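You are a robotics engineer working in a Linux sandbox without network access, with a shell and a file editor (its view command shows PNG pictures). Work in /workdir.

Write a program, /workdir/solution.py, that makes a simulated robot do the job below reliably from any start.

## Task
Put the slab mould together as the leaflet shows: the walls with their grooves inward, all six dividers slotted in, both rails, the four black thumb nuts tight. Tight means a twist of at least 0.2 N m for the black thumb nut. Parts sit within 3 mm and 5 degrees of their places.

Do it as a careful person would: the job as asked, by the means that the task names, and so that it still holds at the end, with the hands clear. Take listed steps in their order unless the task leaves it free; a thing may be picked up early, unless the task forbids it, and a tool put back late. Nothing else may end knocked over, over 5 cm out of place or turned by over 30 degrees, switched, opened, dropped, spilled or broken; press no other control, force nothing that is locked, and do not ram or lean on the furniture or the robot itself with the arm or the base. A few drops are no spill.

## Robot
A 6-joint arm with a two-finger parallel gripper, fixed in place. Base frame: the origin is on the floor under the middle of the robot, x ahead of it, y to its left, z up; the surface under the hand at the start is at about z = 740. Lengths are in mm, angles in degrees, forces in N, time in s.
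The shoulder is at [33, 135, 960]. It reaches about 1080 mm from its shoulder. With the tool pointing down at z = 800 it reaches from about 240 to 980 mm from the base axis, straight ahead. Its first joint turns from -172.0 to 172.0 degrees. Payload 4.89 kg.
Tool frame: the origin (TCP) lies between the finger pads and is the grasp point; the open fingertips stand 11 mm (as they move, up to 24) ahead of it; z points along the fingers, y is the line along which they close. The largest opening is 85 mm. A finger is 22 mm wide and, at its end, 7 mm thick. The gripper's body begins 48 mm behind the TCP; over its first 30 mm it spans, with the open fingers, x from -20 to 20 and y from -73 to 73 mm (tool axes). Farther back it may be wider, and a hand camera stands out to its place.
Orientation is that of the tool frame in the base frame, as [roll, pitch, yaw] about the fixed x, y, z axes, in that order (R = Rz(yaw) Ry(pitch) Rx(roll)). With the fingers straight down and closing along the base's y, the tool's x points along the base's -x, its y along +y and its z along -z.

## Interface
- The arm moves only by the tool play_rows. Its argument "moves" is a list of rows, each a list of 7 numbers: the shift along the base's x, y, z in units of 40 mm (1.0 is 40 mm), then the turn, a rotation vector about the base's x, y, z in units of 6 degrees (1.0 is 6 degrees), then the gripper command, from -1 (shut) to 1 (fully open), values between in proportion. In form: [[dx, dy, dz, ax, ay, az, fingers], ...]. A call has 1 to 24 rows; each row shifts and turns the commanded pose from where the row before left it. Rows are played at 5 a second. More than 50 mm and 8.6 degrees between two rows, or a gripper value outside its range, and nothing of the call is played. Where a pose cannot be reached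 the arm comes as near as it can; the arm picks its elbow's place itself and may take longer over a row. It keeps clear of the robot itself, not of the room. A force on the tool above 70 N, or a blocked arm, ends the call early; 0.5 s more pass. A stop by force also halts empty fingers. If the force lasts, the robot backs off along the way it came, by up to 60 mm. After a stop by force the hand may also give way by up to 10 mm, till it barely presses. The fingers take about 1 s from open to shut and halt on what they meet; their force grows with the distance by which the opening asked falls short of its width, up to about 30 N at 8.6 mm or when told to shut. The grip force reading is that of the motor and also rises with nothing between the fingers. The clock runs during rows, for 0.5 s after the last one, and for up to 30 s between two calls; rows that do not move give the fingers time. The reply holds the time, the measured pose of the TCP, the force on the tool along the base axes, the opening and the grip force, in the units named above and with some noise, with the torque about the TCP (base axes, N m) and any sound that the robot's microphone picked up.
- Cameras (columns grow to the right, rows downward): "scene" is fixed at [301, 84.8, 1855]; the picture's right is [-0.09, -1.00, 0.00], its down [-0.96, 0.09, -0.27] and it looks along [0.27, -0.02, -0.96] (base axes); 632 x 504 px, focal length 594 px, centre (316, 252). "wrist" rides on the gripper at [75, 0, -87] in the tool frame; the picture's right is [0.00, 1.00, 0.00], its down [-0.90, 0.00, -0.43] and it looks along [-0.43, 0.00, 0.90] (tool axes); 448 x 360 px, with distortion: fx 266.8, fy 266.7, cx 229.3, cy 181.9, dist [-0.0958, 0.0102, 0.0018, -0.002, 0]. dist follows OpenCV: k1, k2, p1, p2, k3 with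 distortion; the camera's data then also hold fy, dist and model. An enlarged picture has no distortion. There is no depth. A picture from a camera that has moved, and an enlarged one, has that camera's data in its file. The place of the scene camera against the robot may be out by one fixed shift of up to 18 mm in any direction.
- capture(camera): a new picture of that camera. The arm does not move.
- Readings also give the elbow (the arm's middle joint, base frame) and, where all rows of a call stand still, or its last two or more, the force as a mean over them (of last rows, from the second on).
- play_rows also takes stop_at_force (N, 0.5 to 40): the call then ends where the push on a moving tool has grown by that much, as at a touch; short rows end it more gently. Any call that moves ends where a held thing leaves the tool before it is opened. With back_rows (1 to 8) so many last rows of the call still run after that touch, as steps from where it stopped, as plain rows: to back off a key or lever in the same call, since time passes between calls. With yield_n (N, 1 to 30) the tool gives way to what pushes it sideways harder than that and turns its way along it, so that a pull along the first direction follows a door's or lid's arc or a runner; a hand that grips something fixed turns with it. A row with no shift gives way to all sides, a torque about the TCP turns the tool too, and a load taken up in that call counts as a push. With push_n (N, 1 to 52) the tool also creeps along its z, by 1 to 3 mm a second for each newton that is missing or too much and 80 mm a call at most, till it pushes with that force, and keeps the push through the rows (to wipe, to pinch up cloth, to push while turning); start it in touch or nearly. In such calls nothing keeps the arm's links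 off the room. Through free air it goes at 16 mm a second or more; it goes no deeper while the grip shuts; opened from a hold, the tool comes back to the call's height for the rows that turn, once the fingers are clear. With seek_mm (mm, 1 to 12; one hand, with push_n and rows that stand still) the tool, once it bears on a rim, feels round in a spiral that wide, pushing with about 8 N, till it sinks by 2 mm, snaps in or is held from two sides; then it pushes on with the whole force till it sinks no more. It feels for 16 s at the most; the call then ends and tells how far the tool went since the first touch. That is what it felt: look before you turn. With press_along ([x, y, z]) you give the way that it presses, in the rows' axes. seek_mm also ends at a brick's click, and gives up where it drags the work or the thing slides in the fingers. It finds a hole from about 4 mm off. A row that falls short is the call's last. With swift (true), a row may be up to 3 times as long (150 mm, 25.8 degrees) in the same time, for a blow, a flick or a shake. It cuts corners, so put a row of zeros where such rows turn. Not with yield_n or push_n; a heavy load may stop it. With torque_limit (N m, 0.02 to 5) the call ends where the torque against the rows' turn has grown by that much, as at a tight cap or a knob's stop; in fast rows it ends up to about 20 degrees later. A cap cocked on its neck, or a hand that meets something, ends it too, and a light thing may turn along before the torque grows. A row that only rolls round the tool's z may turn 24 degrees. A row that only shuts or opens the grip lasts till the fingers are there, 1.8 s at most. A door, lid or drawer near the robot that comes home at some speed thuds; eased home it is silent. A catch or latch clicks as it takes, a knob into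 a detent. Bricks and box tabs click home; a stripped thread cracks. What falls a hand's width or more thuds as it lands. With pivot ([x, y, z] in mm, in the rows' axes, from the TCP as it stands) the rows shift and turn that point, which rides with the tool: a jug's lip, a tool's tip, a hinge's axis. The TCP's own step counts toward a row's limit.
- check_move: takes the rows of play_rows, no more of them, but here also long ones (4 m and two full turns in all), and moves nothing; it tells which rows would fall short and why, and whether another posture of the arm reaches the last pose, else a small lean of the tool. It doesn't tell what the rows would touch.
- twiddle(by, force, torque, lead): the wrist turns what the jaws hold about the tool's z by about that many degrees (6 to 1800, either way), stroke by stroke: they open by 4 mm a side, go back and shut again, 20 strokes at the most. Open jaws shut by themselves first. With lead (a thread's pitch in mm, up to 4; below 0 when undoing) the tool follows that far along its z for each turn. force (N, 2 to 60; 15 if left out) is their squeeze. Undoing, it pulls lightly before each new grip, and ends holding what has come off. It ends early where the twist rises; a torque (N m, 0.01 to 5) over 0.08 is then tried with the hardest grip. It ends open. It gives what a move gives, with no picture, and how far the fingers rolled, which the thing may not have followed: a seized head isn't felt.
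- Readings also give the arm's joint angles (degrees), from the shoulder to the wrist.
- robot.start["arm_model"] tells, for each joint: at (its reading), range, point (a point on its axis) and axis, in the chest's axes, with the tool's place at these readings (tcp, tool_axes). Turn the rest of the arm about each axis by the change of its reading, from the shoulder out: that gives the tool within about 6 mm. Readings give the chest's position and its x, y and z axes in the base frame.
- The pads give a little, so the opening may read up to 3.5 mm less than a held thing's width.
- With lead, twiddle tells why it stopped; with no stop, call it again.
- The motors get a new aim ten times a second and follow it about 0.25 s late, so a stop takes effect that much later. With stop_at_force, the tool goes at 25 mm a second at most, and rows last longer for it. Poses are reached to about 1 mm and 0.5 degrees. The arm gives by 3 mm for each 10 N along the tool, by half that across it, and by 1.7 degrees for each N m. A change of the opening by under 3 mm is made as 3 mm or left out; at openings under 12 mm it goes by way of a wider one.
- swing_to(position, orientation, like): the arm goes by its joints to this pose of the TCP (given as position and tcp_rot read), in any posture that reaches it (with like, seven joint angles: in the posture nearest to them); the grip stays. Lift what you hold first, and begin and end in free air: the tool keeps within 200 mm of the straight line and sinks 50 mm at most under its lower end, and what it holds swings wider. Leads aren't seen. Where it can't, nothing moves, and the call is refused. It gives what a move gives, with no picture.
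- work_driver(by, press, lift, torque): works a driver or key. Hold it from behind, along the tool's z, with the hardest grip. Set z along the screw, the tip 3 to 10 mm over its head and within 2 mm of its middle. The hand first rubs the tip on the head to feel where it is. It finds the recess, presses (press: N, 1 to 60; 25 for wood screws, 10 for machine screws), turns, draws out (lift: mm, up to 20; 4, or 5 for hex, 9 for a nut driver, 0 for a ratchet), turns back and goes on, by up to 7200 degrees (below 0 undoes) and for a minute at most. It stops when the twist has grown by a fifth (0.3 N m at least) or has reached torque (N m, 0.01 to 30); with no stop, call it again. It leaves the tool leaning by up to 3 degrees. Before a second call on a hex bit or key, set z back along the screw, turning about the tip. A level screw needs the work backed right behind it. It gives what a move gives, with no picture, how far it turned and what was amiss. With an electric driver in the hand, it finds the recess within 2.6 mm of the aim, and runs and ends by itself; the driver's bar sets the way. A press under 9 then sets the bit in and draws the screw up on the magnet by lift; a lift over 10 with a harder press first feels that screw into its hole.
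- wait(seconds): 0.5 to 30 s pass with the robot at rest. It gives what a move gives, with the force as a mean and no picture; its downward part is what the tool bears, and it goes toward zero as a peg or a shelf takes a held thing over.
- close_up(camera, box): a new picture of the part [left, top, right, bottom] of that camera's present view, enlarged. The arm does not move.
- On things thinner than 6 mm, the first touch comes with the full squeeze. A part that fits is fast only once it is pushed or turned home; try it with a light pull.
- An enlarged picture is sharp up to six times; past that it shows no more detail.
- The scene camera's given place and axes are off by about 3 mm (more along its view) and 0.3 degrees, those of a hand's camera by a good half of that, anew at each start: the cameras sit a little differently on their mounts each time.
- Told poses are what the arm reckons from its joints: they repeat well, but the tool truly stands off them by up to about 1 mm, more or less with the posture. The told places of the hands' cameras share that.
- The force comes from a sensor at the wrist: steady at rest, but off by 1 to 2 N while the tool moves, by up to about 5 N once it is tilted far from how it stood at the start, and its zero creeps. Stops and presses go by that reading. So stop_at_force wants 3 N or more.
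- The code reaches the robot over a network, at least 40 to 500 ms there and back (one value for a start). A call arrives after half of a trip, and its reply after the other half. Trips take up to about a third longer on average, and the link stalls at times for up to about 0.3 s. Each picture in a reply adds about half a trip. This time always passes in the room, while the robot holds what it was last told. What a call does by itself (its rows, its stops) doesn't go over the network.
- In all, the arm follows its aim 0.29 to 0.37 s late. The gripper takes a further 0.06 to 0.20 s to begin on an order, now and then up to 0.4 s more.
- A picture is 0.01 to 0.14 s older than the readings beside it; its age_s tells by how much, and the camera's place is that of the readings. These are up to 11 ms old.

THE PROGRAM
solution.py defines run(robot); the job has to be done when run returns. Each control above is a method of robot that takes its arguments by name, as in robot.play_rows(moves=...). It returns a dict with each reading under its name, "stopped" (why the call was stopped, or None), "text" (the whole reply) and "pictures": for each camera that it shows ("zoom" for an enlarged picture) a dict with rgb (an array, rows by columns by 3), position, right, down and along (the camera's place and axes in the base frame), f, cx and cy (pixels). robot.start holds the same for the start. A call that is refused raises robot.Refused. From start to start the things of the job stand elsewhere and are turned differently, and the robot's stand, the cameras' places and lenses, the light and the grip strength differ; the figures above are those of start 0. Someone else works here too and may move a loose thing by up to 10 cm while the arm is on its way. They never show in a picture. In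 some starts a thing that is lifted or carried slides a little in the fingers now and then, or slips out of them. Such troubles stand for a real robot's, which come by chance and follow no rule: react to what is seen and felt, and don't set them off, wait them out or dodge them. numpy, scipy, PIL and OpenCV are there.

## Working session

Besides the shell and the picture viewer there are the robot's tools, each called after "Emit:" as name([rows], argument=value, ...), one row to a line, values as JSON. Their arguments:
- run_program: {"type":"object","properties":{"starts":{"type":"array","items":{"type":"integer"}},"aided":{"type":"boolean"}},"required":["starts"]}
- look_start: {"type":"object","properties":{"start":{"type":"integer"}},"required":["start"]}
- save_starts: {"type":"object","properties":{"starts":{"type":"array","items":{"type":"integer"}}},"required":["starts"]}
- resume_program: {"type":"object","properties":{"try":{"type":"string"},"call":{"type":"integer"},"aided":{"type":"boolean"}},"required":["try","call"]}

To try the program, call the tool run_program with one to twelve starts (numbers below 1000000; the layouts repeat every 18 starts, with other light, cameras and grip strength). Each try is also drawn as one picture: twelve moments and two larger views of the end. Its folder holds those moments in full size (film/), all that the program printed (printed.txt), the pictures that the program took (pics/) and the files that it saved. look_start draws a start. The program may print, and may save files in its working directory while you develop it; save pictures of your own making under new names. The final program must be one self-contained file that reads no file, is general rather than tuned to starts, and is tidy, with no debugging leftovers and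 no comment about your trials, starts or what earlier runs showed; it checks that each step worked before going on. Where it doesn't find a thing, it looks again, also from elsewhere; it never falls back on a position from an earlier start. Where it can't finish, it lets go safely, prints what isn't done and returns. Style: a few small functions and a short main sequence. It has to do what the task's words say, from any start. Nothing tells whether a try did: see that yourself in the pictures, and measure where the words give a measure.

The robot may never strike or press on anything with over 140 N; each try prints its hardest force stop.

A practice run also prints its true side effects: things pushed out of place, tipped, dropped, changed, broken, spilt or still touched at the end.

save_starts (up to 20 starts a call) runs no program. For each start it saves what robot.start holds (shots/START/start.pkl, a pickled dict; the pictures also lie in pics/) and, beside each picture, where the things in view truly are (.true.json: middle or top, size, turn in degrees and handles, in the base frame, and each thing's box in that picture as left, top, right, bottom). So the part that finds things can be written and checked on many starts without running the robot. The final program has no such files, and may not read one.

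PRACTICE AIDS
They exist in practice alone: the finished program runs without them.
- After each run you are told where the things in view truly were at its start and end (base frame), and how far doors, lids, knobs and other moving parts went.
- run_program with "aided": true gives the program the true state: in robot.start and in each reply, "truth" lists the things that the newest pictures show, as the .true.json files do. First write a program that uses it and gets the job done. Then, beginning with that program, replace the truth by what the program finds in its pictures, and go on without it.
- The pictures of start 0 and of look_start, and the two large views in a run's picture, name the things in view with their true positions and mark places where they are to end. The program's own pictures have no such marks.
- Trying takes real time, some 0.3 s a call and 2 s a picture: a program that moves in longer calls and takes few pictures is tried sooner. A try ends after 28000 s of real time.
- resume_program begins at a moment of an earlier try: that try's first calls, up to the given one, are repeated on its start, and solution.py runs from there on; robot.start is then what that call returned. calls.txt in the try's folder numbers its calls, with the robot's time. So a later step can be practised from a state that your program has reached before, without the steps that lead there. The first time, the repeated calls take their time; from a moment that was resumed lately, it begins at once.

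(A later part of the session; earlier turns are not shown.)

```bash
cd /workdir && cat src/f_bench.py src/g_hand.py
```

```text
# ---------------------------------------------------------------- what is where

class Bench:
    """Keeps track of the things on the bench, and takes the hand among them."""

    def __init__(self, robot):
        self.arm = Arm(robot)
        self.room = self.board = self.base = self.plane = None
        self.loose, self.placed, self.lost, self.stands = [], [], [], []
        self.held, self.astray, self.sweeps = None, False, 0

    def parts(self):
        return self.loose + [(shape, self.base @ place) for shape, place in self.placed]

    def obstacles(self):
        return ([(BASE_BOXES, self.base), (BOARD_BOXES, self.board), (ROOM_BOXES, self.room)] + self.stands +
                [(shape.hull, T) for shape, T in self.parts()])

    def lane(self, T):
        """T, drawn in until a long part can be turned there without meeting the leaflet or the side wall."""
        forward = max(0.0, (30.0 if self.held is NUT else 135.0) + apply(inv(self.board), T[:3, 3])[1])
        inward = max(0.0, 175.0 - apply(inv(self.room), T[:3, 3])[0])
        return pose(*(inward * self.room[:3, 0] - forward * self.board[:3, 1])) @ T

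    def travel(self, goal):
        arm = self.arm
        start, end = self.lane(above(arm.pose)), self.lane(goal)
        arm.move(above(arm.pose), start, *arm.between(start, end), goal, rest=3)

    def admits(self, *tools):
        """Whether the arm reaches these poses with its wrist clear of everything."""
        return all(map(self.arm.reaches, tools)) and clearance(np.vstack([self.arm.wrist(T) for T in tools]), self.obstacles()) > 48

    def room_for(self, tool, opening, *more):
        """How much room there is round the hand just short of that pose."""
        obstacles = [(TABLE_BOXES, pose(z=TABLE)), *self.obstacles(), *more]
        return clearance(apply(tool @ pose(z=-2.5), hand_points(opening)), obstacles)

    def spots(self, shape):
        """Poses on the bench where a part could stand by itself, the roomiest and nearest first."""
        half, taken, found = shape.size[0] / 2, self.obstacles() + [(FRONT_BOXES, self.board)], []
        footprint = grid_over([(-half, -20, 5), (half, 20, 5)], 25)
        for x, y, turn in itertools.product(range(-400, 401, 50), range(-480, -150, 40), (90, 0)):
            spot = apply(self.board, (x, y, 0))
            T = pose(*spot, bearing_of(spot - self.arm.foot) + turn)
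            room = min(clearance(apply(T, footprint), taken), 70)
            cost = norm(spot - self.arm.pose[:3, 3]) / 20 + abs(norm((spot - self.arm.foot)[:2]) - 500) / 20 - room - turn / 10
            found += [(cost, T), (cost, T @ pose(yaw=180))] if room > 15 else []
        return [T for _, T in sorted(found, key=lambda one: one[0])]

    def find_leaflet(self):
        """Looks out over the bench for the leaflet, which tells how the bench runs and where its back is."""
        arm, views = self.arm, []
        arm.move(raised(arm.pose, 1080 - arm.pose[2, 3]), rest=0)
        for bearings in ((-45, -15, 15), (0, -30, -60)):
            for bearing in bearings:
                goal = pose(*arm.foot[:2], 0, bearing) @ pose(430, 0, 1080, 0, -28) @ downward(0, 0, 0, 180)
                arm.move(*arm.between(arm.pose, goal), rest=3)
                views.append(arm.glance())
            arm.grey[:] = grey_of(views)
            for merit, T in candidates(LEAFLET, views, pose(*(arm.foot + (700, -200, 0)), -100), 500, 70):
                if merit > 0.6 and apply(inv(T), arm.foot)[1] < -450:
                    self.board = T @ pose(0, -LEAFLET.size[1] / 2)
                    self.room = self.board @ pose(-490, 190)
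                    return
        raise Stuck('the leaflet does not show')

    def hover(self, spot):
        """Takes the hand as nearly above that pose as its reach and the room allow; says whether it could."""
        back = bearing_of(apply(self.board, (50, -470, 0)) - spot[:3, 3])
        for lean, turn in itertools.product(range(0, 51, 5), (0, 25, -25)):
            T = pose(*spot[:2, 3], TABLE, back, lean) @ downward(0, 0, 280, yaw_of(spot) + turn - back)
            if self.arm.reaches(T) and np.allclose(self.lane(T), T):
                self.travel(T)
                return True
        return False

    def circle(self, T, radius):
        """Takes the hand to four places round T, looking inward; yields at each."""
        places = [level(T, TABLE) @ pose(yaw=turn) @ pose(radius) for turn in (0, 90, 180, 270)]
        places.sort(key=lambda place: wrap(yaw_of(place) - bearing_of(self.arm.foot - T[:3, 3])))
        return filter(self.hover, places)

    def sweep(self):
        """Wide pictures of the whole workplace, out along its back and home along its front; each time from new places."""
        shift, self.sweeps = (0, 40, -30)[self.sweeps % 3], self.sweeps + 1
        xs = np.arange(-460, 500, 135) + shift
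        stops = [pose(x, -80 + shift) for x in xs] + [pose(x, -370 - shift, 0, 180) for x in xs[::-1]]
        return [self.arm.glance() for stop in stops if self.hover(self.board @ stop)]

    def find_side_wall(self, views):
        for merit, T in candidates(SEAM, views, self.board @ pose(-580, -200, 0, -90), 120, 8):
            if merit > 1.5:
                seam = T @ pose(0, -2, 0, 90)
                self.room = seam @ pose(0, apply(inv(seam), self.board[:3, 3])[1] + 190)
                return

    def find_base(self, views):
        """Finds the base by its floor, or by a long wall once that is covered."""
        near = self.board @ pose(0, -280) if self.base is None else self.base
        guesses = [T for _, T in candidates(BASE, views, near, 400)[:4]]
        if len(self.placed) > 1:
            guesses += [T @ pose(0, y, -45) for _, T in candidates(RIM, views, near, 300)[:3] for y in (-91, 91)]
        for T in guesses:
            T = min((T, T @ pose(yaw=180)), key=lambda way: abs(wrap(yaw_of(way) - yaw_of(near))))
            T, share = confirm(alone(BASE) + self.placed, T, views)
            if share > 0.55:
                self.base = level(T, FLOOR)
                return True
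        return False

    def find_parts(self, views):
        """Lists the parts as they are laid out, and the stands that they lie on."""
        for shape, seats, *_ in STEPS:
            wanted = len(seats)
            for _, T in candidates(shape, views, self.board @ pose(0, -200), 660):
                if wanted and not any(covers(kind, K, T) for kind, K in self.loose + [(BASE, self.base)]):
                    T, share = confirm(alone(shape), T, views)
                    if share > (0.7 if shape is NUT else 0.6):
                        self.loose.append((shape, T))
                        wanted -= 1
            if wanted: print('  MISSING', wanted, shape.name)  # dbg
        self.stands = [(STAND_BOXES[shape], level(T, TABLE)) for shape, T in self.loose if shape in STAND_BOXES]

    def calibrate(self):
        """Finds how the hand camera truly sits, from views of the base that have to agree."""
        arm, corners, shots, pairs = self.arm, grid_over(BASE.hull[0])[1::2], [], []
        for turn, aside in ((-130, 0), (-70, -60), (0, 60), (0, -60), (70, 60), (130, 0)):
            yaw = bearing_of(arm.foot - self.base[:3, 3]) + turn
            self.travel(downward(*self.base[:2, 3], 985, yaw) @ pose(65, aside))
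            read = arm.pose
            views = arm.look(alone(BASE), self.base, arm.fingers(), margin=20)
            pairs.append((read, views[0].told))
            T, share = find(alone(BASE), self.base, views, arm.fingers(), 8.0, (9, 9, 9, 1, 1, 3))
            if share > 0.6:
                shots.append((views[0].told, apply(inv(views[0].pose) @ T, corners)))

        def misses(v):
            rows = [v[:6] / [3, 3, 3, 0.3, 0.3, 0.3] * 0.1, v[8:9] * 10]
            for told, seen in shots:
                p = apply(inv(told @ twist(v[:6])) @ self.base @ twist(v[6:]), corners)
                rows.append(((p[:, :2] / p[:, 2:] - seen[:, :2] / seen[:, 2:]) * seen[:, 2:]).ravel())
            return np.concatenate(rows)

        while len(shots) >= 4:
            v = least_squares(misses, np.zeros(12), loss='soft_l1', f_scale=0.3).x
            worst = abs(misses(v)[7:]).reshape(len(shots), -1).max(1)
            print('fix', v.round(2), worst.round(2))  # dbg
            if worst.max() < 0.8:
                arm.fix[:] = twist(v[:6])
                self.base = self.plane = self.base @ twist(v[6:])
                arm.agree(pairs)
                return True
            del shots[worst.argmax()]
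        return False

    def survey(self):
        self.find_leaflet()
        for _ in range(3):
            views = self.sweep()
            self.find_side_wall(views)
            if self.find_base(views) and self.calibrate():
                return self.find_parts(views)
        raise Stuck('the base does not show')

    def hunt(self, shape, near):
        """Finds a lost part, however it lies: first round about where it was last, then all over the bench."""
        arm, turn = self.arm, pose(yaw=yaw_of(self.board) - yaw_of(near))
        others = [(kind.hull, T) for kind, T in self.parts() if kind.colour != shape.colour]
        for attempt in range(4):
            alike = [(kind.hull, T) for kind, T in self.parts() if kind.colour == shape.colour]
            alike += [(BOARD_BOXES, self.board), (ROOM_BOXES[3:], self.room)]
            alike += [stand for stand in self.stands if shape is RAIL and stand[0] is not STAND_BOXES[RAIL]]
            alike += [(CELL_BOXES, self.base)] * (shape is NUT and attempt < 2)  # shade in there is as black as a nut

            def shots(views):
                return [(view, evidence(shape, view, self.room, alike, others)) for view in views]

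            if attempt % 2:
                wide, middle, radius = self.sweep(), self.board @ pose(0, -200), 600
            else:
                wide, middle, radius = [arm.glance() for _ in self.circle(level(near, TABLE) @ turn, 30)], near, 180
            for _ in range(2):
                T = guess(shape, shots(wide), middle[:3, 3], radius)
                looks = [arm.look(alone(shape), T, arm.fingers(), margin=25) for _ in self.circle(T, 100)]
                T, merit = anneal(shape, T[None], shots(sum(looks, [])), 6)
                print('  hunt', attempt, apply(T, (0, 0, -shape.size[2] / 2)).round(1), round(tilt_of(T)), round(merit / max(len(looks), 1) / shape.size[:2].prod(), 2), [len(k) for k in looks])  # dbg
                if merit > (0.6 if attempt < 2 else 0.4) * len(looks) * shape.size[:2].prod():
                    return right_way_up(shape, T, sum(looks, []))
                alike.append((shape.hull, T))
        raise Stuck('a %s is nowhere to be seen' % shape.name)

    def sight_mould(self, blockers, kinds=(), everything=False):
        """Finds the base from where the hand stands, by its own edges and those of the given kinds of parts."""
        pieces = alone(BASE) + [part for part in self.placed if part[0] in kinds]
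        views = self.arm.look(alone(BASE) + self.placed if everything else pieces, self.base, blockers)
        blockers = blockers + [(s.boxes, self.base @ place) for s, place in self.placed if s not in kinds]
        T = self.plane @ level(inv(self.plane) @ self.base, 0)
        T, share = find(pieces, T, views, blockers, 4.0, (2, 2, 0.3 if everything else 0.04, 0.01, 0.01, 1))
        print('  mould', untwist(inv(self.base) @ T).round(2), round(share, 2), len(views))  # dbg
        self.astray = share < (0.55 if everything else 0.4)
        if self.astray:
            raise Trouble('the mould is not where it was')
        self.base = T
        return views

    def inspect(self):
        """Measures just where the parts sit that others are slotted into."""
        arm, home = self.arm, bearing_of(self.arm.foot - self.base[:3, 3])
        yaw = min((yaw_of(self.base) + k for k in (-90, 90)), key=lambda a: abs(wrap(a - home)))
        self.travel(downward(*self.base[:2, 3], 995, yaw) @ pose(25))
        views = self.sight_mould(arm.fingers(), everything=True)
        for k, (shape, place) in enumerate(self.placed):
            blockers = arm.fingers() + [(s.boxes, self.base @ p) for s, p in self.placed if p is not place]
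            T, share = find(alone(shape), self.base @ place, views, blockers, 1.5, (0.5, 0.5, 0.02, 0.02, 0.01, 0.3))
            print('  seen', shape.name, (inv(self.base) @ T)[:3, 3].round(2), yaw_of(inv(self.base) @ T).round(2), round(share, 2))  # dbg
            if share > 0.55:
                self.placed[k] = shape, inv(self.base) @ T


# ---------------------------------------------------------------- taking parts up and putting them down

class Handler(Bench):
    """held is the kind of part in the fingers. gripped is its pose in the tool's frame as taken, grip as last seen."""

    grip = gripped = None

    def holding(self):
        return self.held is not None and self.arm.state['grip_width'] > 2.0

    def choose(self, shape, T, grips, goals=()):
        """The handiest of those grips on the part at T that has room. A handy one has to reach one of the goals."""
        arm, best = self.arm, Grip(np.inf, None, None, 0)
        for grip in sorted(grips, key=lambda one: one.cost):
            if grip.cost >= best.cost:
                break
            tool = T @ grip.before
            if self.admits(tool, above(tool)):
                room = self.room_for(tool, grip.opening)
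                handy = grip.handy and any(arm.reaches(goal @ grip.after) for goal in goals)
                cost = grip.cost + 5 * bool(goals and not handy) + max(0, 6 - room) + abs(arm.joints(tool)[1]) / 1000
                if cost + 20 * (room < 1.5) < best.cost:
                    best = grip._replace(cost=cost + 20 * (room < 1.5), handy=handy)
                    note = round(room, 1), round(cost, 1), grip.width, handy, round(180 - tilt_of(tool)), grip.before[:3, 3].round()  # dbg
        if best.before is None:
            raise Trouble('there is no way to grip the %s' % shape.name)
        print('  grip', *note)  # dbg
        return best

    def sight_loose(self, shape, T):
        """Finds an upright part closely from where the hand stands, and for a wall which side its grooves are on."""
        arm, sigma = self.arm, (5, 5, 0.05, 0.1, 0.1, 0.01) if shape is NUT else (5, 5, 0.4, 0.1, 0.1, 3)
        blockers = arm.fingers() + [(kind.boxes, K) for kind, K in self.parts()]
        views = arm.look(alone(shape), T, blockers, margin=20)
        found, share = find(alone(shape), T, views, blockers, 8.0, sigma)
        if shape in WALLS and share > 0.5:
            print('  sides', [round(float(filled(shape, found @ pose(yaw=turn), views)), 2) for turn in (0, 180)])  # dbg
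            found = min((found, found @ pose(yaw=180)), key=lambda way: filled(shape, way, views))
            found, share = find(alone(shape), found, views, blockers, 2.0, sigma)
        print('  loose', untwist(inv(T) @ found).round(2), [round(float(share), 2)], len(views))  # dbg
        if share < (0.55 if shape is NUT else 0.7):
            raise Trouble('the %s is not as it was' % shape.name)
        return found

    def sight_held(self):
        """Finds how the part sits in the fingers; says whether it has slid since the last look."""
        arm, shape, blockers = self.arm, self.held, self.arm.fingers()
        views = arm.look(alone(shape), arm.pose @ self.gripped, blockers, margin=25)
        T, share = find_slid(shape, arm.pose @ self.gripped, arm.pose[:3, 3], views, blockers)
        print('  held', untwist(inv(arm.pose @ self.gripped) @ T).round(2), round(share, 2), arm.state['grip_width'], arm.state['clock'])  # dbg
        if share < 0.4 or not self.holding():
            arm.grip(0.0)
            raise Trouble('the %s does not show in the fingers' % shape.name)
        change, self.grip = untwist(inv(arm.pose @ self.grip) @ T), inv(arm.pose) @ T
        return (abs(change[::2]) > (0.6, 3.5, 0.8)).any()

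    def take(self, shape, T, grip, beyond=0.0):
        """Closes the fingers on the lost part at T; they go that far beyond the grip unless they meet what it lies on."""
        arm, tool = self.arm, T @ grip.before
        arm.opening, start = grip.opening, tool @ pose(z=-50)
        if norm(untwist(inv(arm.pose) @ above(start)) / (100, 100, 100, 15, 15, 15)) > 1:
            self.travel(above(start))
        arm.move(above(start), start)
        if not arm.feel(tool @ pose(z=-4), step=4.0):
            raise Trouble('the fingers met something')
        if not arm.move(tool @ pose(z=beyond), step=1.0, stop_at_force=4):
            arm.move(arm.pose @ pose(z=-2.2))
        arm.locate()
        off = untwist(inv(tool) @ arm.pose)
        self.grip = self.gripped = inv(grip.after @ twist(off * [1, 0, 1, 0, 1, 0]))
        width = arm.grip(0.0)
        print('  closed', arm.state['grip_width'], arm.state['force'], arm.state['grasp_force'], off.round(2))  # dbg
        if abs(width - grip.width) > 2.5:
            arm.grip(grip.opening)
            raise Trouble('the fingers missed the %s' % shape.name)
        self.held = self.lost.pop()[0]

    def pick(self, shape, seat):
        """Lifts the nearest loose part of that kind; says whether it can be seated as it is held."""
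        arm, goals, grips = self.arm, ways_round(shape, self.base @ seat), list(grips_of(shape))
        found = sorted((norm((T - self.base)[:2, 3]), k) for k, (kind, T) in enumerate(self.loose) if kind is shape)
        self.lost.append(self.loose.pop(found[0][1]) if found else (shape, self.base))
        if not found:
            raise Trouble('a %s is missing' % shape.name)
        T = self.lost[-1][1]
        grip = self.choose(shape, T, grips, goals)
        arm.opening = grip.opening
        self.travel(above(T @ grip.before))
        T = self.sight_loose(shape, T)
        grip = self.choose(shape, T, grips, goals)
        self.take(shape, T, grip)
        arm.move(raised(arm.pose, 30), step=10.0, rest=0)
        return grip.handy

    def release(self):
        arm, self.held = self.arm, None
        arm.grip(arm.state['grip_width'] + 12)
        arm.move(arm.pose @ pose(z=-38), step=12.0, rest=0)

    def set_down(self):
        """Puts the held part on a clear spot of the bench, as nearly upright as the hand can."""
        arm, shape, height = self.arm, self.held, self.held.size[2]
        lie = lie_for(shape, self.grip) @ pose(z=height / 2)
        lie, upright = raised(lie, -apply(lie, grid_over(shape.hull[0]))[:, 2].min()), tilt_of(lie) < 1
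        for tool in (spot @ lie @ inv(self.grip) for spot in self.spots(shape)):
            if self.admits(tool, above(tool)) and self.room_for(raised(tool, 20), 60) > 8:
                break
        else:
            raise Stuck('there is no room to put the %s down' % shape.name)
        self.travel(above(tool))
        arm.move(raised(tool, 35))
        if not self.holding():
            raise Trouble('the %s has left the fingers' % shape.name)
        arm.feel(raised(tool, -15), step=2.0, force=4)
        sunk = TABLE + height - shape.hold[1] - arm.lowest
        print('  down', round(tilt_of(lie)), round(sunk, 1), (arm.pose - tool)[:3, 3].round(1), tool[:3, 3].round())  # dbg
        if not upright or sunk > 8:
            arm.move(raised(arm.pose, 1.5))
        if upright and sunk > 8:  # it is deep in the hand: let it down between the fingers
            arm.grip(max(13.0, shape.size[1] + 5))
            arm.move(raised(arm.pose, sunk - 1.5), step=5.0)
            arm.grip(0.0)
        (self.loose if upright else self.lost).append((shape, level(arm.pose @ self.grip, TABLE + height)))
        self.release()

    def topple(self):
        """A part held by its top and bottom falls over between the fingers as they open, pointing a little upward."""
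        arm, shape, height = self.arm, self.held, self.held.size[2]
        swing, gap = {LONG_WALL: (120, 22), END_WALL: (115, 22)}.get(shape, (103, 12))
        x, y, _ = apply(inv(self.board), arm.foot)
        spot = apply(self.board, (x, max(y + 335, -430), 180 - 242 * np.cos(np.radians(swing))))
        place = pose(*spot, arm.joints(downward(*spot, 0))[0])
        down, up = max(((place @ downward(0, 0, 0, side), place @ pose(pitch=swing) @ downward(0, 0, 0, side)) for side in (90, -90)),
                       key=lambda both: (both[1] @ self.grip)[2, 2])
        self.travel(down)
        arm.move(*arm.between(arm.pose, up))
        arm.grip(height + gap)
        width = arm.grip(0.0)
        print('  toppled', width)  # dbg
        if width < height - 5:
            self.grip = min((self.grip @ pose(z=-height, roll=roll) @ pose(z=height) for roll in (90, -90)), key=lambda T: T[2, 2])
            self.grip[1, 3] = 0
        arm.move(*arm.between(arm.pose, down))

    def retrieve(self, wary):
        """Finds the part that was lost last. Unless it stands upright, or if wary, puts it where it is easier to take."""
        arm, (shape, near) = self.arm, self.lost[-1]
        T = self.hunt(shape, near)
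        rest = min((TABLE + shape.size[2], shape.rest, FLOOR + shape.size[2]), key=lambda z: abs(z - T[2, 3]))
        if not wary and tilt_of(T) < (15 if shape is NUT else 3 if shape in DIVIDERS else 9) and abs(rest - T[2, 3]) < 4:
            self.loose.append((self.lost.pop()[0], level(T, rest)))
            return
        self.lost[-1] = shape, T
        self.take(shape, T, self.choose(shape, T, pinches_of(T) if shape is NUT else grabs_of(shape, T)), beyond=4.0)
        if not arm.feel(raised(arm.pose, 50), step=5.0, force=18):
            self.lost.append((shape, T))
            self.release()
            raise Trouble('the %s is caught' % shape.name)
        arm.move(raised(above(arm.pose), 45), rest=0)
        if shape in WALLS + DIVIDERS and abs(self.grip[1, 2]) > 0.7 and abs(inv(self.grip)[0, 3]) < 10:
            self.topple()
        self.set_down()

    def free_hand(self):
        """After a trouble: puts down what the hand still holds, or notes where it lost it, and draws the hand back."""
        arm = self.arm
        if self.holding():
            self.set_down()
        elif self.held:
            self.lost.append((self.held, arm.pose))
            self.held = None
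        if arm.pose[2, 3] < CARRY - 30:
            arm.move(arm.pose @ pose(z=-30), step=12.0, rest=0)
        arm.move(above(arm.pose), rest=0)
```

```bash
cd /workdir && cat src/h_job.py src/dbg_inject.py src/dbg_log.py src/dbg_draw.py; cat tmp/tr.py tmp/lg.py tmp/ex.py
```

```text
# ---------------------------------------------------------------- putting the mould together

class Job(Handler):
    def aim(self, seat, slide):
        """Holds the part just over its seat. Gives the tool's pose for the seated part."""
        arm, tool = self.arm, self.base @ seat @ inv(self.grip)
        if self.held is NUT:
            for corner in way_round(apply(inv(self.base), arm.pose[:3, 3])[:2], seat[:2, 3]):
                self.travel(above(pose(*self.base[:3, :2] @ (corner - seat[:2, 3])) @ tool))
            self.travel(above(tool))
            self.sight_held()
        else:
            inward = -unit(self.base[:3, :2] @ seat[:2, 3])
            self.travel(above(pose(*(35 * inward - 30 * tool[:3, 0])) @ tool))
            self.sight_held()
            arm.move(above(pose(*(25 * inward + 25 * tool[:3, 0])) @ tool), rest=3)
        self.sight_mould(arm.fingers() + [(self.held.boxes, arm.pose @ self.grip)], WALLS + (LONG_DIVIDER, RAIL))
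        for _ in range(4):
            tool = self.base @ seat @ inv(self.grip)
            arm.move(raised(tool, max(slide + 25, arm.pose[2, 3] - tool[2, 3])), rest=0)
            arm.feel(raised(tool, slide + 7), step=5.0)
            arm.settle(raised(tool, slide + 7))
            if not self.sight_held():
                return tool
        raise Trouble('the %s keeps sliding in the fingers' % self.held.name)

    def lower(self, tool, slide):
        """Slides the held part down to that pose of the tool, feeling round where it catches; says whether it went in."""
        arm = self.arm

        def height():
            return arm.pose[2, 3] - tool[2, 3]

        for goal, step, force in ((slide - 7, 1.0, 6), (-1, 3.0, 7), (-1, 3.0, 9)):
            if height() > 6 and not arm.feel(raised(arm.pose, goal - height()), step, force) and height() > 8:
                print('  rim', (arm.pose - tool)[:3, 3].round(1), arm.state['force'])  # dbg
                arm.play(arm.still(5), push_n=8, seek_mm=2)
                print('  seek', (arm.pose - tool)[:3, 3].round(1), arm.state['force'], (arm.state['stopped'] or '')[17:50])  # dbg
            if height() > slide - 3:
                return False
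        print('  lower', not arm.state['stopped'], untwist(arm.pose @ inv(tool))[3:].round(2), (arm.pose - tool)[:3, 3].round(2), arm.state['force'], arm.state['torque'])  # dbg
        return True

    def screw(self, seat):
        """Turns the nut under the hand down until it is tight; says whether it is."""
        arm, self.held = self.arm, None
        start = self.base @ seat @ pose(z=5.5) @ inv(self.gripped)
        for _ in range(8):
            arm.read(arm.ask('twiddle', by=1800, lead=1.0, torque=0.35))
            print('  twiddle', untwist(inv(start) @ arm.pose).round(1), arm.state['stopped'], arm.state['fingers rolled'], arm.state['strokes'])  # dbg
            arm.opening, tight = NUT.size[1] + 12, 'torque asked for' in (arm.state['stopped'] or '')
            if tight:
                break
            arm.move(*arm.between(arm.pose, start))
        arm.move(raised(arm.pose, 30), step=12.0, rest=0)
        return tight

    def press_home(self, seat):
        """Presses on the middle of a part with shut fingers; says whether its top is as low as the seat's."""
        arm, top = self.arm, (self.base @ seat)[:3, 3]
        arm.opening = 0.0
        over = downward(*top + (0, 0, tip_of(0)), yaw_of(arm.pose))
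        arm.move(raised(over, max(arm.lowest - top[2], 12)), rest=4)
        for force in (6, 15):
            touched = not arm.feel(raised(arm.pose, top[2] - 9 - arm.lowest), step=2.5, force=force)
            down = touched and abs(arm.lowest - top[2]) < 2.5
            print('  press', touched, round(arm.lowest - top[2], 1))  # dbg
            arm.move(raised(arm.pose, 15), rest=0)
            if down:
                return True
        return False

    def fit_part(self, shape, seat, mate, slide):
        """Takes a part of that kind and puts it into the seat."""
        arm = self.arm
        if not self.pick(shape, seat):
            raise Trouble('the %s needs a better grip' % shape.name)
        seat = seat_between(seat, [part for part in self.placed if part[0] is mate])
        seat = min(ways_round(shape, seat), key=lambda way: abs(arm.joints(self.base @ way @ inv(self.grip))[1]))
        if not any(self.lower(self.aim(seat, slide), slide) for _ in range(2)):
            raise Trouble('the %s does not go in' % shape.name)
        self.lost.append((shape, self.base @ seat))
        if shape is not NUT:
            self.release()
        elif not self.screw(seat):
            raise Trouble('the nut does not get tight')
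        if not self.press_home(seat):
            raise Trouble('the %s is not down in its seat' % shape.name)
        self.placed.append((self.lost.pop()[0], seat))

    def complete(self, shape, seat, mate, slide):
        """Fills one seat, and sets right whatever goes wrong on the way."""
        for attempt in range(30):
            try:
                self.free_hand()
                if self.astray and not self.find_base(self.sweep()):
                    raise Trouble('the mould does not show')
                if self.lost:
                    self.retrieve(wary=attempt % 6 > 2)
                    continue
                if attempt or mate and self.placed[-1][0] is mate:
                    self.inspect()
                return self.fit_part(shape, seat, mate, slide)
            except Trouble as trouble:
                print('%s: %s' % (shape.name, trouble))
        raise Stuck('the %s will not go into its place' % shape.name)

    def let_go(self):
        """Ends with nothing in the hand, and the hand well clear."""
        for action in (self.free_hand, self.free_hand, lambda: self.arm.move(raised(above(self.arm.pose), 80))):
            with suppress(Trouble, Stuck):
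                action()


def run(robot):
    job = Job(robot)
    steps = [(shape, seat, mate, slide) for shape, seats, mate, slide in STEPS for seat in seats]
    try:
        job.survey()
        for step in steps:
            print('step', step[0].name, job.arm.state['clock'])  # dbg
            job.complete(*step)
        print('The mould is together and its nuts are tight.')
    except (Trouble, Stuck) as reason:
        print('Stopped: %s. Not in place: %s.' % (reason, ', '.join(step[0].name for step in steps[len(job.placed):])))
    job.let_go()


# injects slips out of the fingers at random moments of a carry
_start=int(os.getcwd().split('start')[-1]); _rng=np.random.default_rng(_start); _S=dict(n=None,drops=0,job=None,truth={})
P_DROP,MAX_DROPS,ROWS=0.3,4,(2,20)
_take=Handler.take
def take(self,shape,T,grip,beyond=0.0):
    _S['n']=None; _S['job']=self
    _take(self,shape,T,grip,beyond)
    if _S['drops']<MAX_DROPS and _rng.random()<(P_DROP/3 if beyond else P_DROP): _S['n']=int(_rng.integers(*ROWS))
Handler.take=take
_play=Arm.play
def play(self,rows,**options):
    job=_S['job']
    if _S['n'] is None or options or not job.held: return _play(self,rows,**options)
    if len(rows)<=_S['n']:
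        _S['n']-=len(rows); return _play(self,rows)
    n=_S['n']; _S['n']=None; _S['drops']+=1
    rows=rows[:n+3]+self.still(max(0,n+3-len(rows)))
    w=(self.state['grip_width']+12)/42.5-1
    rows=[r if k<max(n-2,0) else r[:6]+[w] for k,r in enumerate(rows)]
    try: _play(self,rows); _play(self,self.still(5))
    except Trouble: pass
    print('  DROP',self.pose[:3,3].round(),apply(inv(job.base),self.pose[:3,3]).round())
    raise Trouble('injected')
Arm.play=play
_ask=Arm.ask; _KEYS=set()
def ask(self,control,**a):
    r=_ask(self,control,**a)
    if control=='close_up' and _S.get('hunting'): _S['seen'].extend(r.get('truth',[]))
    if control!='close_up' and ('force' in (r.get('stopped') or '') and 'stop_at_force' not in a or 'blocked' in (r.get('stopped') or '')): print('  HARD',r['stopped'][:100],r['position'],r['force'])
    for k in r:
        if control!='close_up' and k not in _KEYS and k not in self.robot.start and k not in ('fingers rolled','strokes','truth'): print('  key',k,str(r[k])[:80]); _KEYS.add(k if 'sound' not in k and 'hear' not in k else 0)
    return r
Arm.ask=ask
_hunt=Bench.hunt
def hunt(self,shape,near):
    _S['hunting']=True; _S['seen']=[]; T=None
    try:
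        T=_hunt(self,shape,near); return T
    finally:
        _S['hunting']=False
        known=[apply(K,(0,0,-shape.size[2]/2)) for s,K in self.parts() if s is shape]
        ts={tuple(np.round(t['centre'])):t for t in _S['seen'] if t['name'].endswith(shape.name) and not any(norm(np.array(t['centre'])-k)<9 for k in known)}
        print('  truth',[([int(v) for v in c],round(t['tilt']),apply(inv(self.base),c).round().astype(int).tolist()) for c,t in list(ts.items())[:2]])
Bench.hunt=hunt
_screw=Job.screw
def screw(self,seat):
    r=_screw(self,seat); _S.setdefault('nuts',[]).append((seat,self.gripped)); return r
Job.screw=screw
_let_go=Job.let_go
def let_go(self):
    if len(self.placed)==16 and RETIGHT:
        arm=self.arm
        for seat,g in _S['nuts'][-4:]:
            tool=self.base@seat@inv(g); arm.opening=37.; self.travel(above(tool)); arm.move(raised(tool,20)); arm.feel(tool)
            arm.read(arm.ask('twiddle',by=360,lead=1.0,torque=0.2)); print('  again',arm.state['fingers rolled'],arm.state['strokes'],arm.state['stopped'][:90])
            arm.move(raised(arm.pose,30),step=12.,rest=0)
        print(' '+arm.state['text'][:0])
    _let_go(self)
Job.let_go=let_go
RETIGHT=_start%4==0


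import os,time
np.set_printoptions(suppress=True,linewidth=200)
_fit=fit; _n=[0]
def fit(pieces,T,views,blockers,sigma):
    T2,share=_fit(pieces,T,views,blockers,sigma)
    if views and views[0].f>300 and (SAVE_ALL or share<0.7):
        _n[0]+=1
        cv2.imwrite('fit%03d_%s_%02d.jpg'%(_n[0],pieces[-1][0].name.replace(' ','')+str(len(pieces)),int(share*99)),montage([overlay(pieces,T2,v,blockers) for v in views],3))
    return T2,share
SAVE_ALL=False
import sys,builtins
_log=open('log.txt','w')
def print(*a):
    builtins.print(*a,file=_log,flush=True)
    if not str(a[0]).startswith((' ','fix','long','end','cross','rail','thumb','dropped','step')): builtins.print(*a)


def overlay(pieces,T,view,blockers=(),sc=1,span=0.4):
    im=cv2.resize(np.clip(view.rgb,0,255).astype(np.uint8)[...,::-1],None,fx=sc,fy=sc,interpolation=cv2.INTER_CUBIC)
    for t in traces_of(pieces,T,[view],blockers,1.0):
        at,w=t.pick(T,span)
        for uv,a,ww,mm in zip(t.uv,at,w,t.mm):
            ok=ww>0.3 and abs(a)<max(0.4/mm,1)
            p=(uv+0.5)*sc-0.5
            cv2.circle(im,(int(p[0]*16),int(p[1]*16)),12,(0,200,0) if ok else (0,0,255),-1,cv2.LINE_AA,4)
    return im
def montage(ims,cols):
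    H=max(i.shape[0] for i in ims);W=max(i.shape[1] for i in ims)
    o=np.zeros(((len(ims)+cols-1)//cols*H,cols*W,3),np.uint8)
    for k,i in enumerate(ims): o[k//cols*H:k//cols*H+i.shape[0],k%cols*W:k%cols*W+i.shape[1]]=i
    return o
import sys,subprocess,re
# only troubled steps; args: maxchars per step, folders
n=int(sys.argv[1])
for f in sys.argv[2:]:
    t=subprocess.run(['python3','tmp/lg.py',f],capture_output=True,text=True).stdout
    print('==',f)
    for step in re.split(r'\n(?=[A-Z]+ \d)',t)[1:]:
        step=re.sub(r' <key (stopped in row|heard thud|the tool went)[^>]*>','',step.replace('\n   !The mould is together and its nuts are tight.',''))
        if '   !' in step or '<' in step:
            step=re.sub(r'!(long wall|end wall|long divider|cross divider|rail|thumb nut): ','!',step)
            step=re.sub(r'the (long wall|end wall|long divider|cross divider|rail|thumb nut)','it',step)
            step=re.sub(r' (h|m|s\d|sd[\d.]+|M\([^)]*\)|S\([^)]*\)|tw\([-\d.]*\))(?= |\n|$)','',step).replace('\n   ','\n ').replace('. ',' ').replace('.]',']').replace('[ ','[')
            print(step[:n].rstrip()+(' ...(%d)'%len(step) if len(step)>n else ''))
import sys,re
# condensed log
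for f in sys.argv[1:]:
    print('==',f); out=''
    for l in open(f+'/log.txt'):
        l=l.rstrip()
        nums=[float(x) for x in re.findall(r'-?\d+\.?\d*(?:e[-+]?\d+)?',l.replace('float64',''))]
        if l.startswith('  held'):
            fr=nums[0:6]
            out+=' H(%g,%g,%g|%.2f)'%(round(fr[0],1),round(fr[2],1),round(fr[4],1),nums[6]) if max(abs(fr[0]),abs(fr[2]),abs(fr[4])*1.5)>2 or nums[6]<.7 else ' h'
        elif l.startswith('  grip'):
            g=' g(r%g,c%g,w%g,%s,t%g)'%(nums[0],nums[1],nums[2],'T' if 'True' in l else 'F',nums[3])
            if not out.endswith(g) and (nums[1]>2.5 or 'False' in l): out+=g
        elif l.startswith('  sides'): out+=' sd%.1f'%abs(nums[0]-nums[1]) if abs(nums[0]-nums[1])<1 else ''
        elif l.startswith('  loose'): out+=' L%g'%nums[6] if nums[6]<.9 else ''
        elif l.startswith('  closed'): out+=' w%.1f'%nums[0]
        elif l.startswith('  mould'): out+=' m' if nums[6]>.8 and max(map(abs,nums[:2]))<1.2 else ' M(%g,%g,%.2f)'%(nums[0],nums[1],nums[6])
        elif l.startswith('  settle'): out+=' s%d'%nums[-1] if nums[-1]>5 else ''
        elif l.startswith('  press'): out+=' p%g%s'%(nums[0],'' if 'True' in l else '?')
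        elif l.startswith('  lower'): out+=' z%g%s'%(round(nums[5],1),'' if 'True' in l else '!')
        elif l.startswith('  seen'): out+=' S(%.2f)'%(nums[4]) if nums[4]<.75 else ''
        elif l.startswith('  twiddle'): out+=' tw(%g%s)'%(nums[2],'T' if 'torque asked' in l else '' if 'None' in l else l[l.index(']')+1:][:60])
        elif l.startswith('  '): out+=' <'+re.sub(r'\s+',' ',l.strip())[:120]+'>'
        elif l.startswith('fix'): out+=' fix%g'%max(nums[12:])
        elif l.startswith('step'): out+='\n'+''.join(w[0] for w in l.split()[1:-1]).upper()+' %d'%nums[-1]
        else: out+='\n   !'+l[:130]
    print(out)
import json,sys,re,cv2,glob,numpy as np
src=''.join(open(f).read() for f in sorted(glob.glob('/workdir/src/[a-z]_*.py')))+open('/workdir/src/dbg_draw.py').read()
exec(src); np.set_printoptions(suppress=True,precision=2,linewidth=200)
def getfix(run):
    l=[l for l in open(run+'/log.txt') if l.startswith('fix')][-1]
    return twist(np.array([float(x) for x in re.findall(r'-?\d+\.?\d*',l)][:6]))
def view(run,k,grey=np.zeros(3)):
    f='%s/pics/%03d_zoom'%(run,k); d=json.load(open(f+'.json')); d['rgb']=cv2.imread(f+'.png')[...,::-1]
    return View(d,grey,getfix(run))
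def getgrey(run):
    fs=sorted(int(f.split('/')[-1].split('_')[0]) for f in glob.glob(run+'/pics/*_zoom.png'))[:3]
    vs=[view(run,k) for k in fs]
    for v in vs: v.rgb=v.rgb[:v.horizon]
    return grey_of(vs)
```

```bash
cd /workdir && cat src/dbg_reach.py; ls runs | tail -15; cat runs/029*/printed.txt | cut -c1-260 | head -60; cat runs/029*/log.txt 2>/dev/null | cut -c1-260 | head -60
```

```text
import pickle
def run(robot):
    arm=Arm(robot); print(robot.start['arm_model']); out=[]
    home=downward(480,0,950,180); arm.move(*arm.between(arm.pose,home))
    first=True
    for x in range(160,421,40):
        for y in range(-360,361,60):
            for z in (765,):
                T=downward(x,y,z,0); T=downward(x,y,z,arm.joints(T)[0]+180)
                rows=[arm.row(arm.pose,raised(T,950-z)).tolist(),arm.row(raised(T,950-z),T).tolist()]
                r=robot.check_move(moves=rows)
                if first: print(r); first=False
                out.append((x,y,z,r['text']))
    pickle.dump(out,open('log.pkl','wb'))
027_start142
027_start143
028_start144
028_start145
028_start146
028_start147
028_start148
028_start149
028_start150
028_start151
028_start152
028_start153
028_start154
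028_start155
029_start146
{'at': [-47.75, 10.55, 0.0, 95.66, 106.16, 90.05, -47.79], 'range': [[-170.0, 170.0], [-95.0, 112.0], [0.0, 0.0], [2.0, 164.0], [-66.0, 273.0], [-170.0, 170.0], [-175.0, 175.0]], 'point': [[60.0, 0.0, 0.0], [162.2, 92.8, 0.0], [162.2, 92.8, 0.0], [117.5, -52.9
{'stopped': None, 'text': 'every row is in reach', 'every row is in reach': '', 'truth': [{'name': 'slab mould base', 'centre': [439.0, -231.0, 784.0], 'size': [290.0, 230.0, 88.0], 'yaw': -98.0, 'tilt': 0, 'foot_top_z': [740.0, 828.0]}, {'name': 'long wall', 
```

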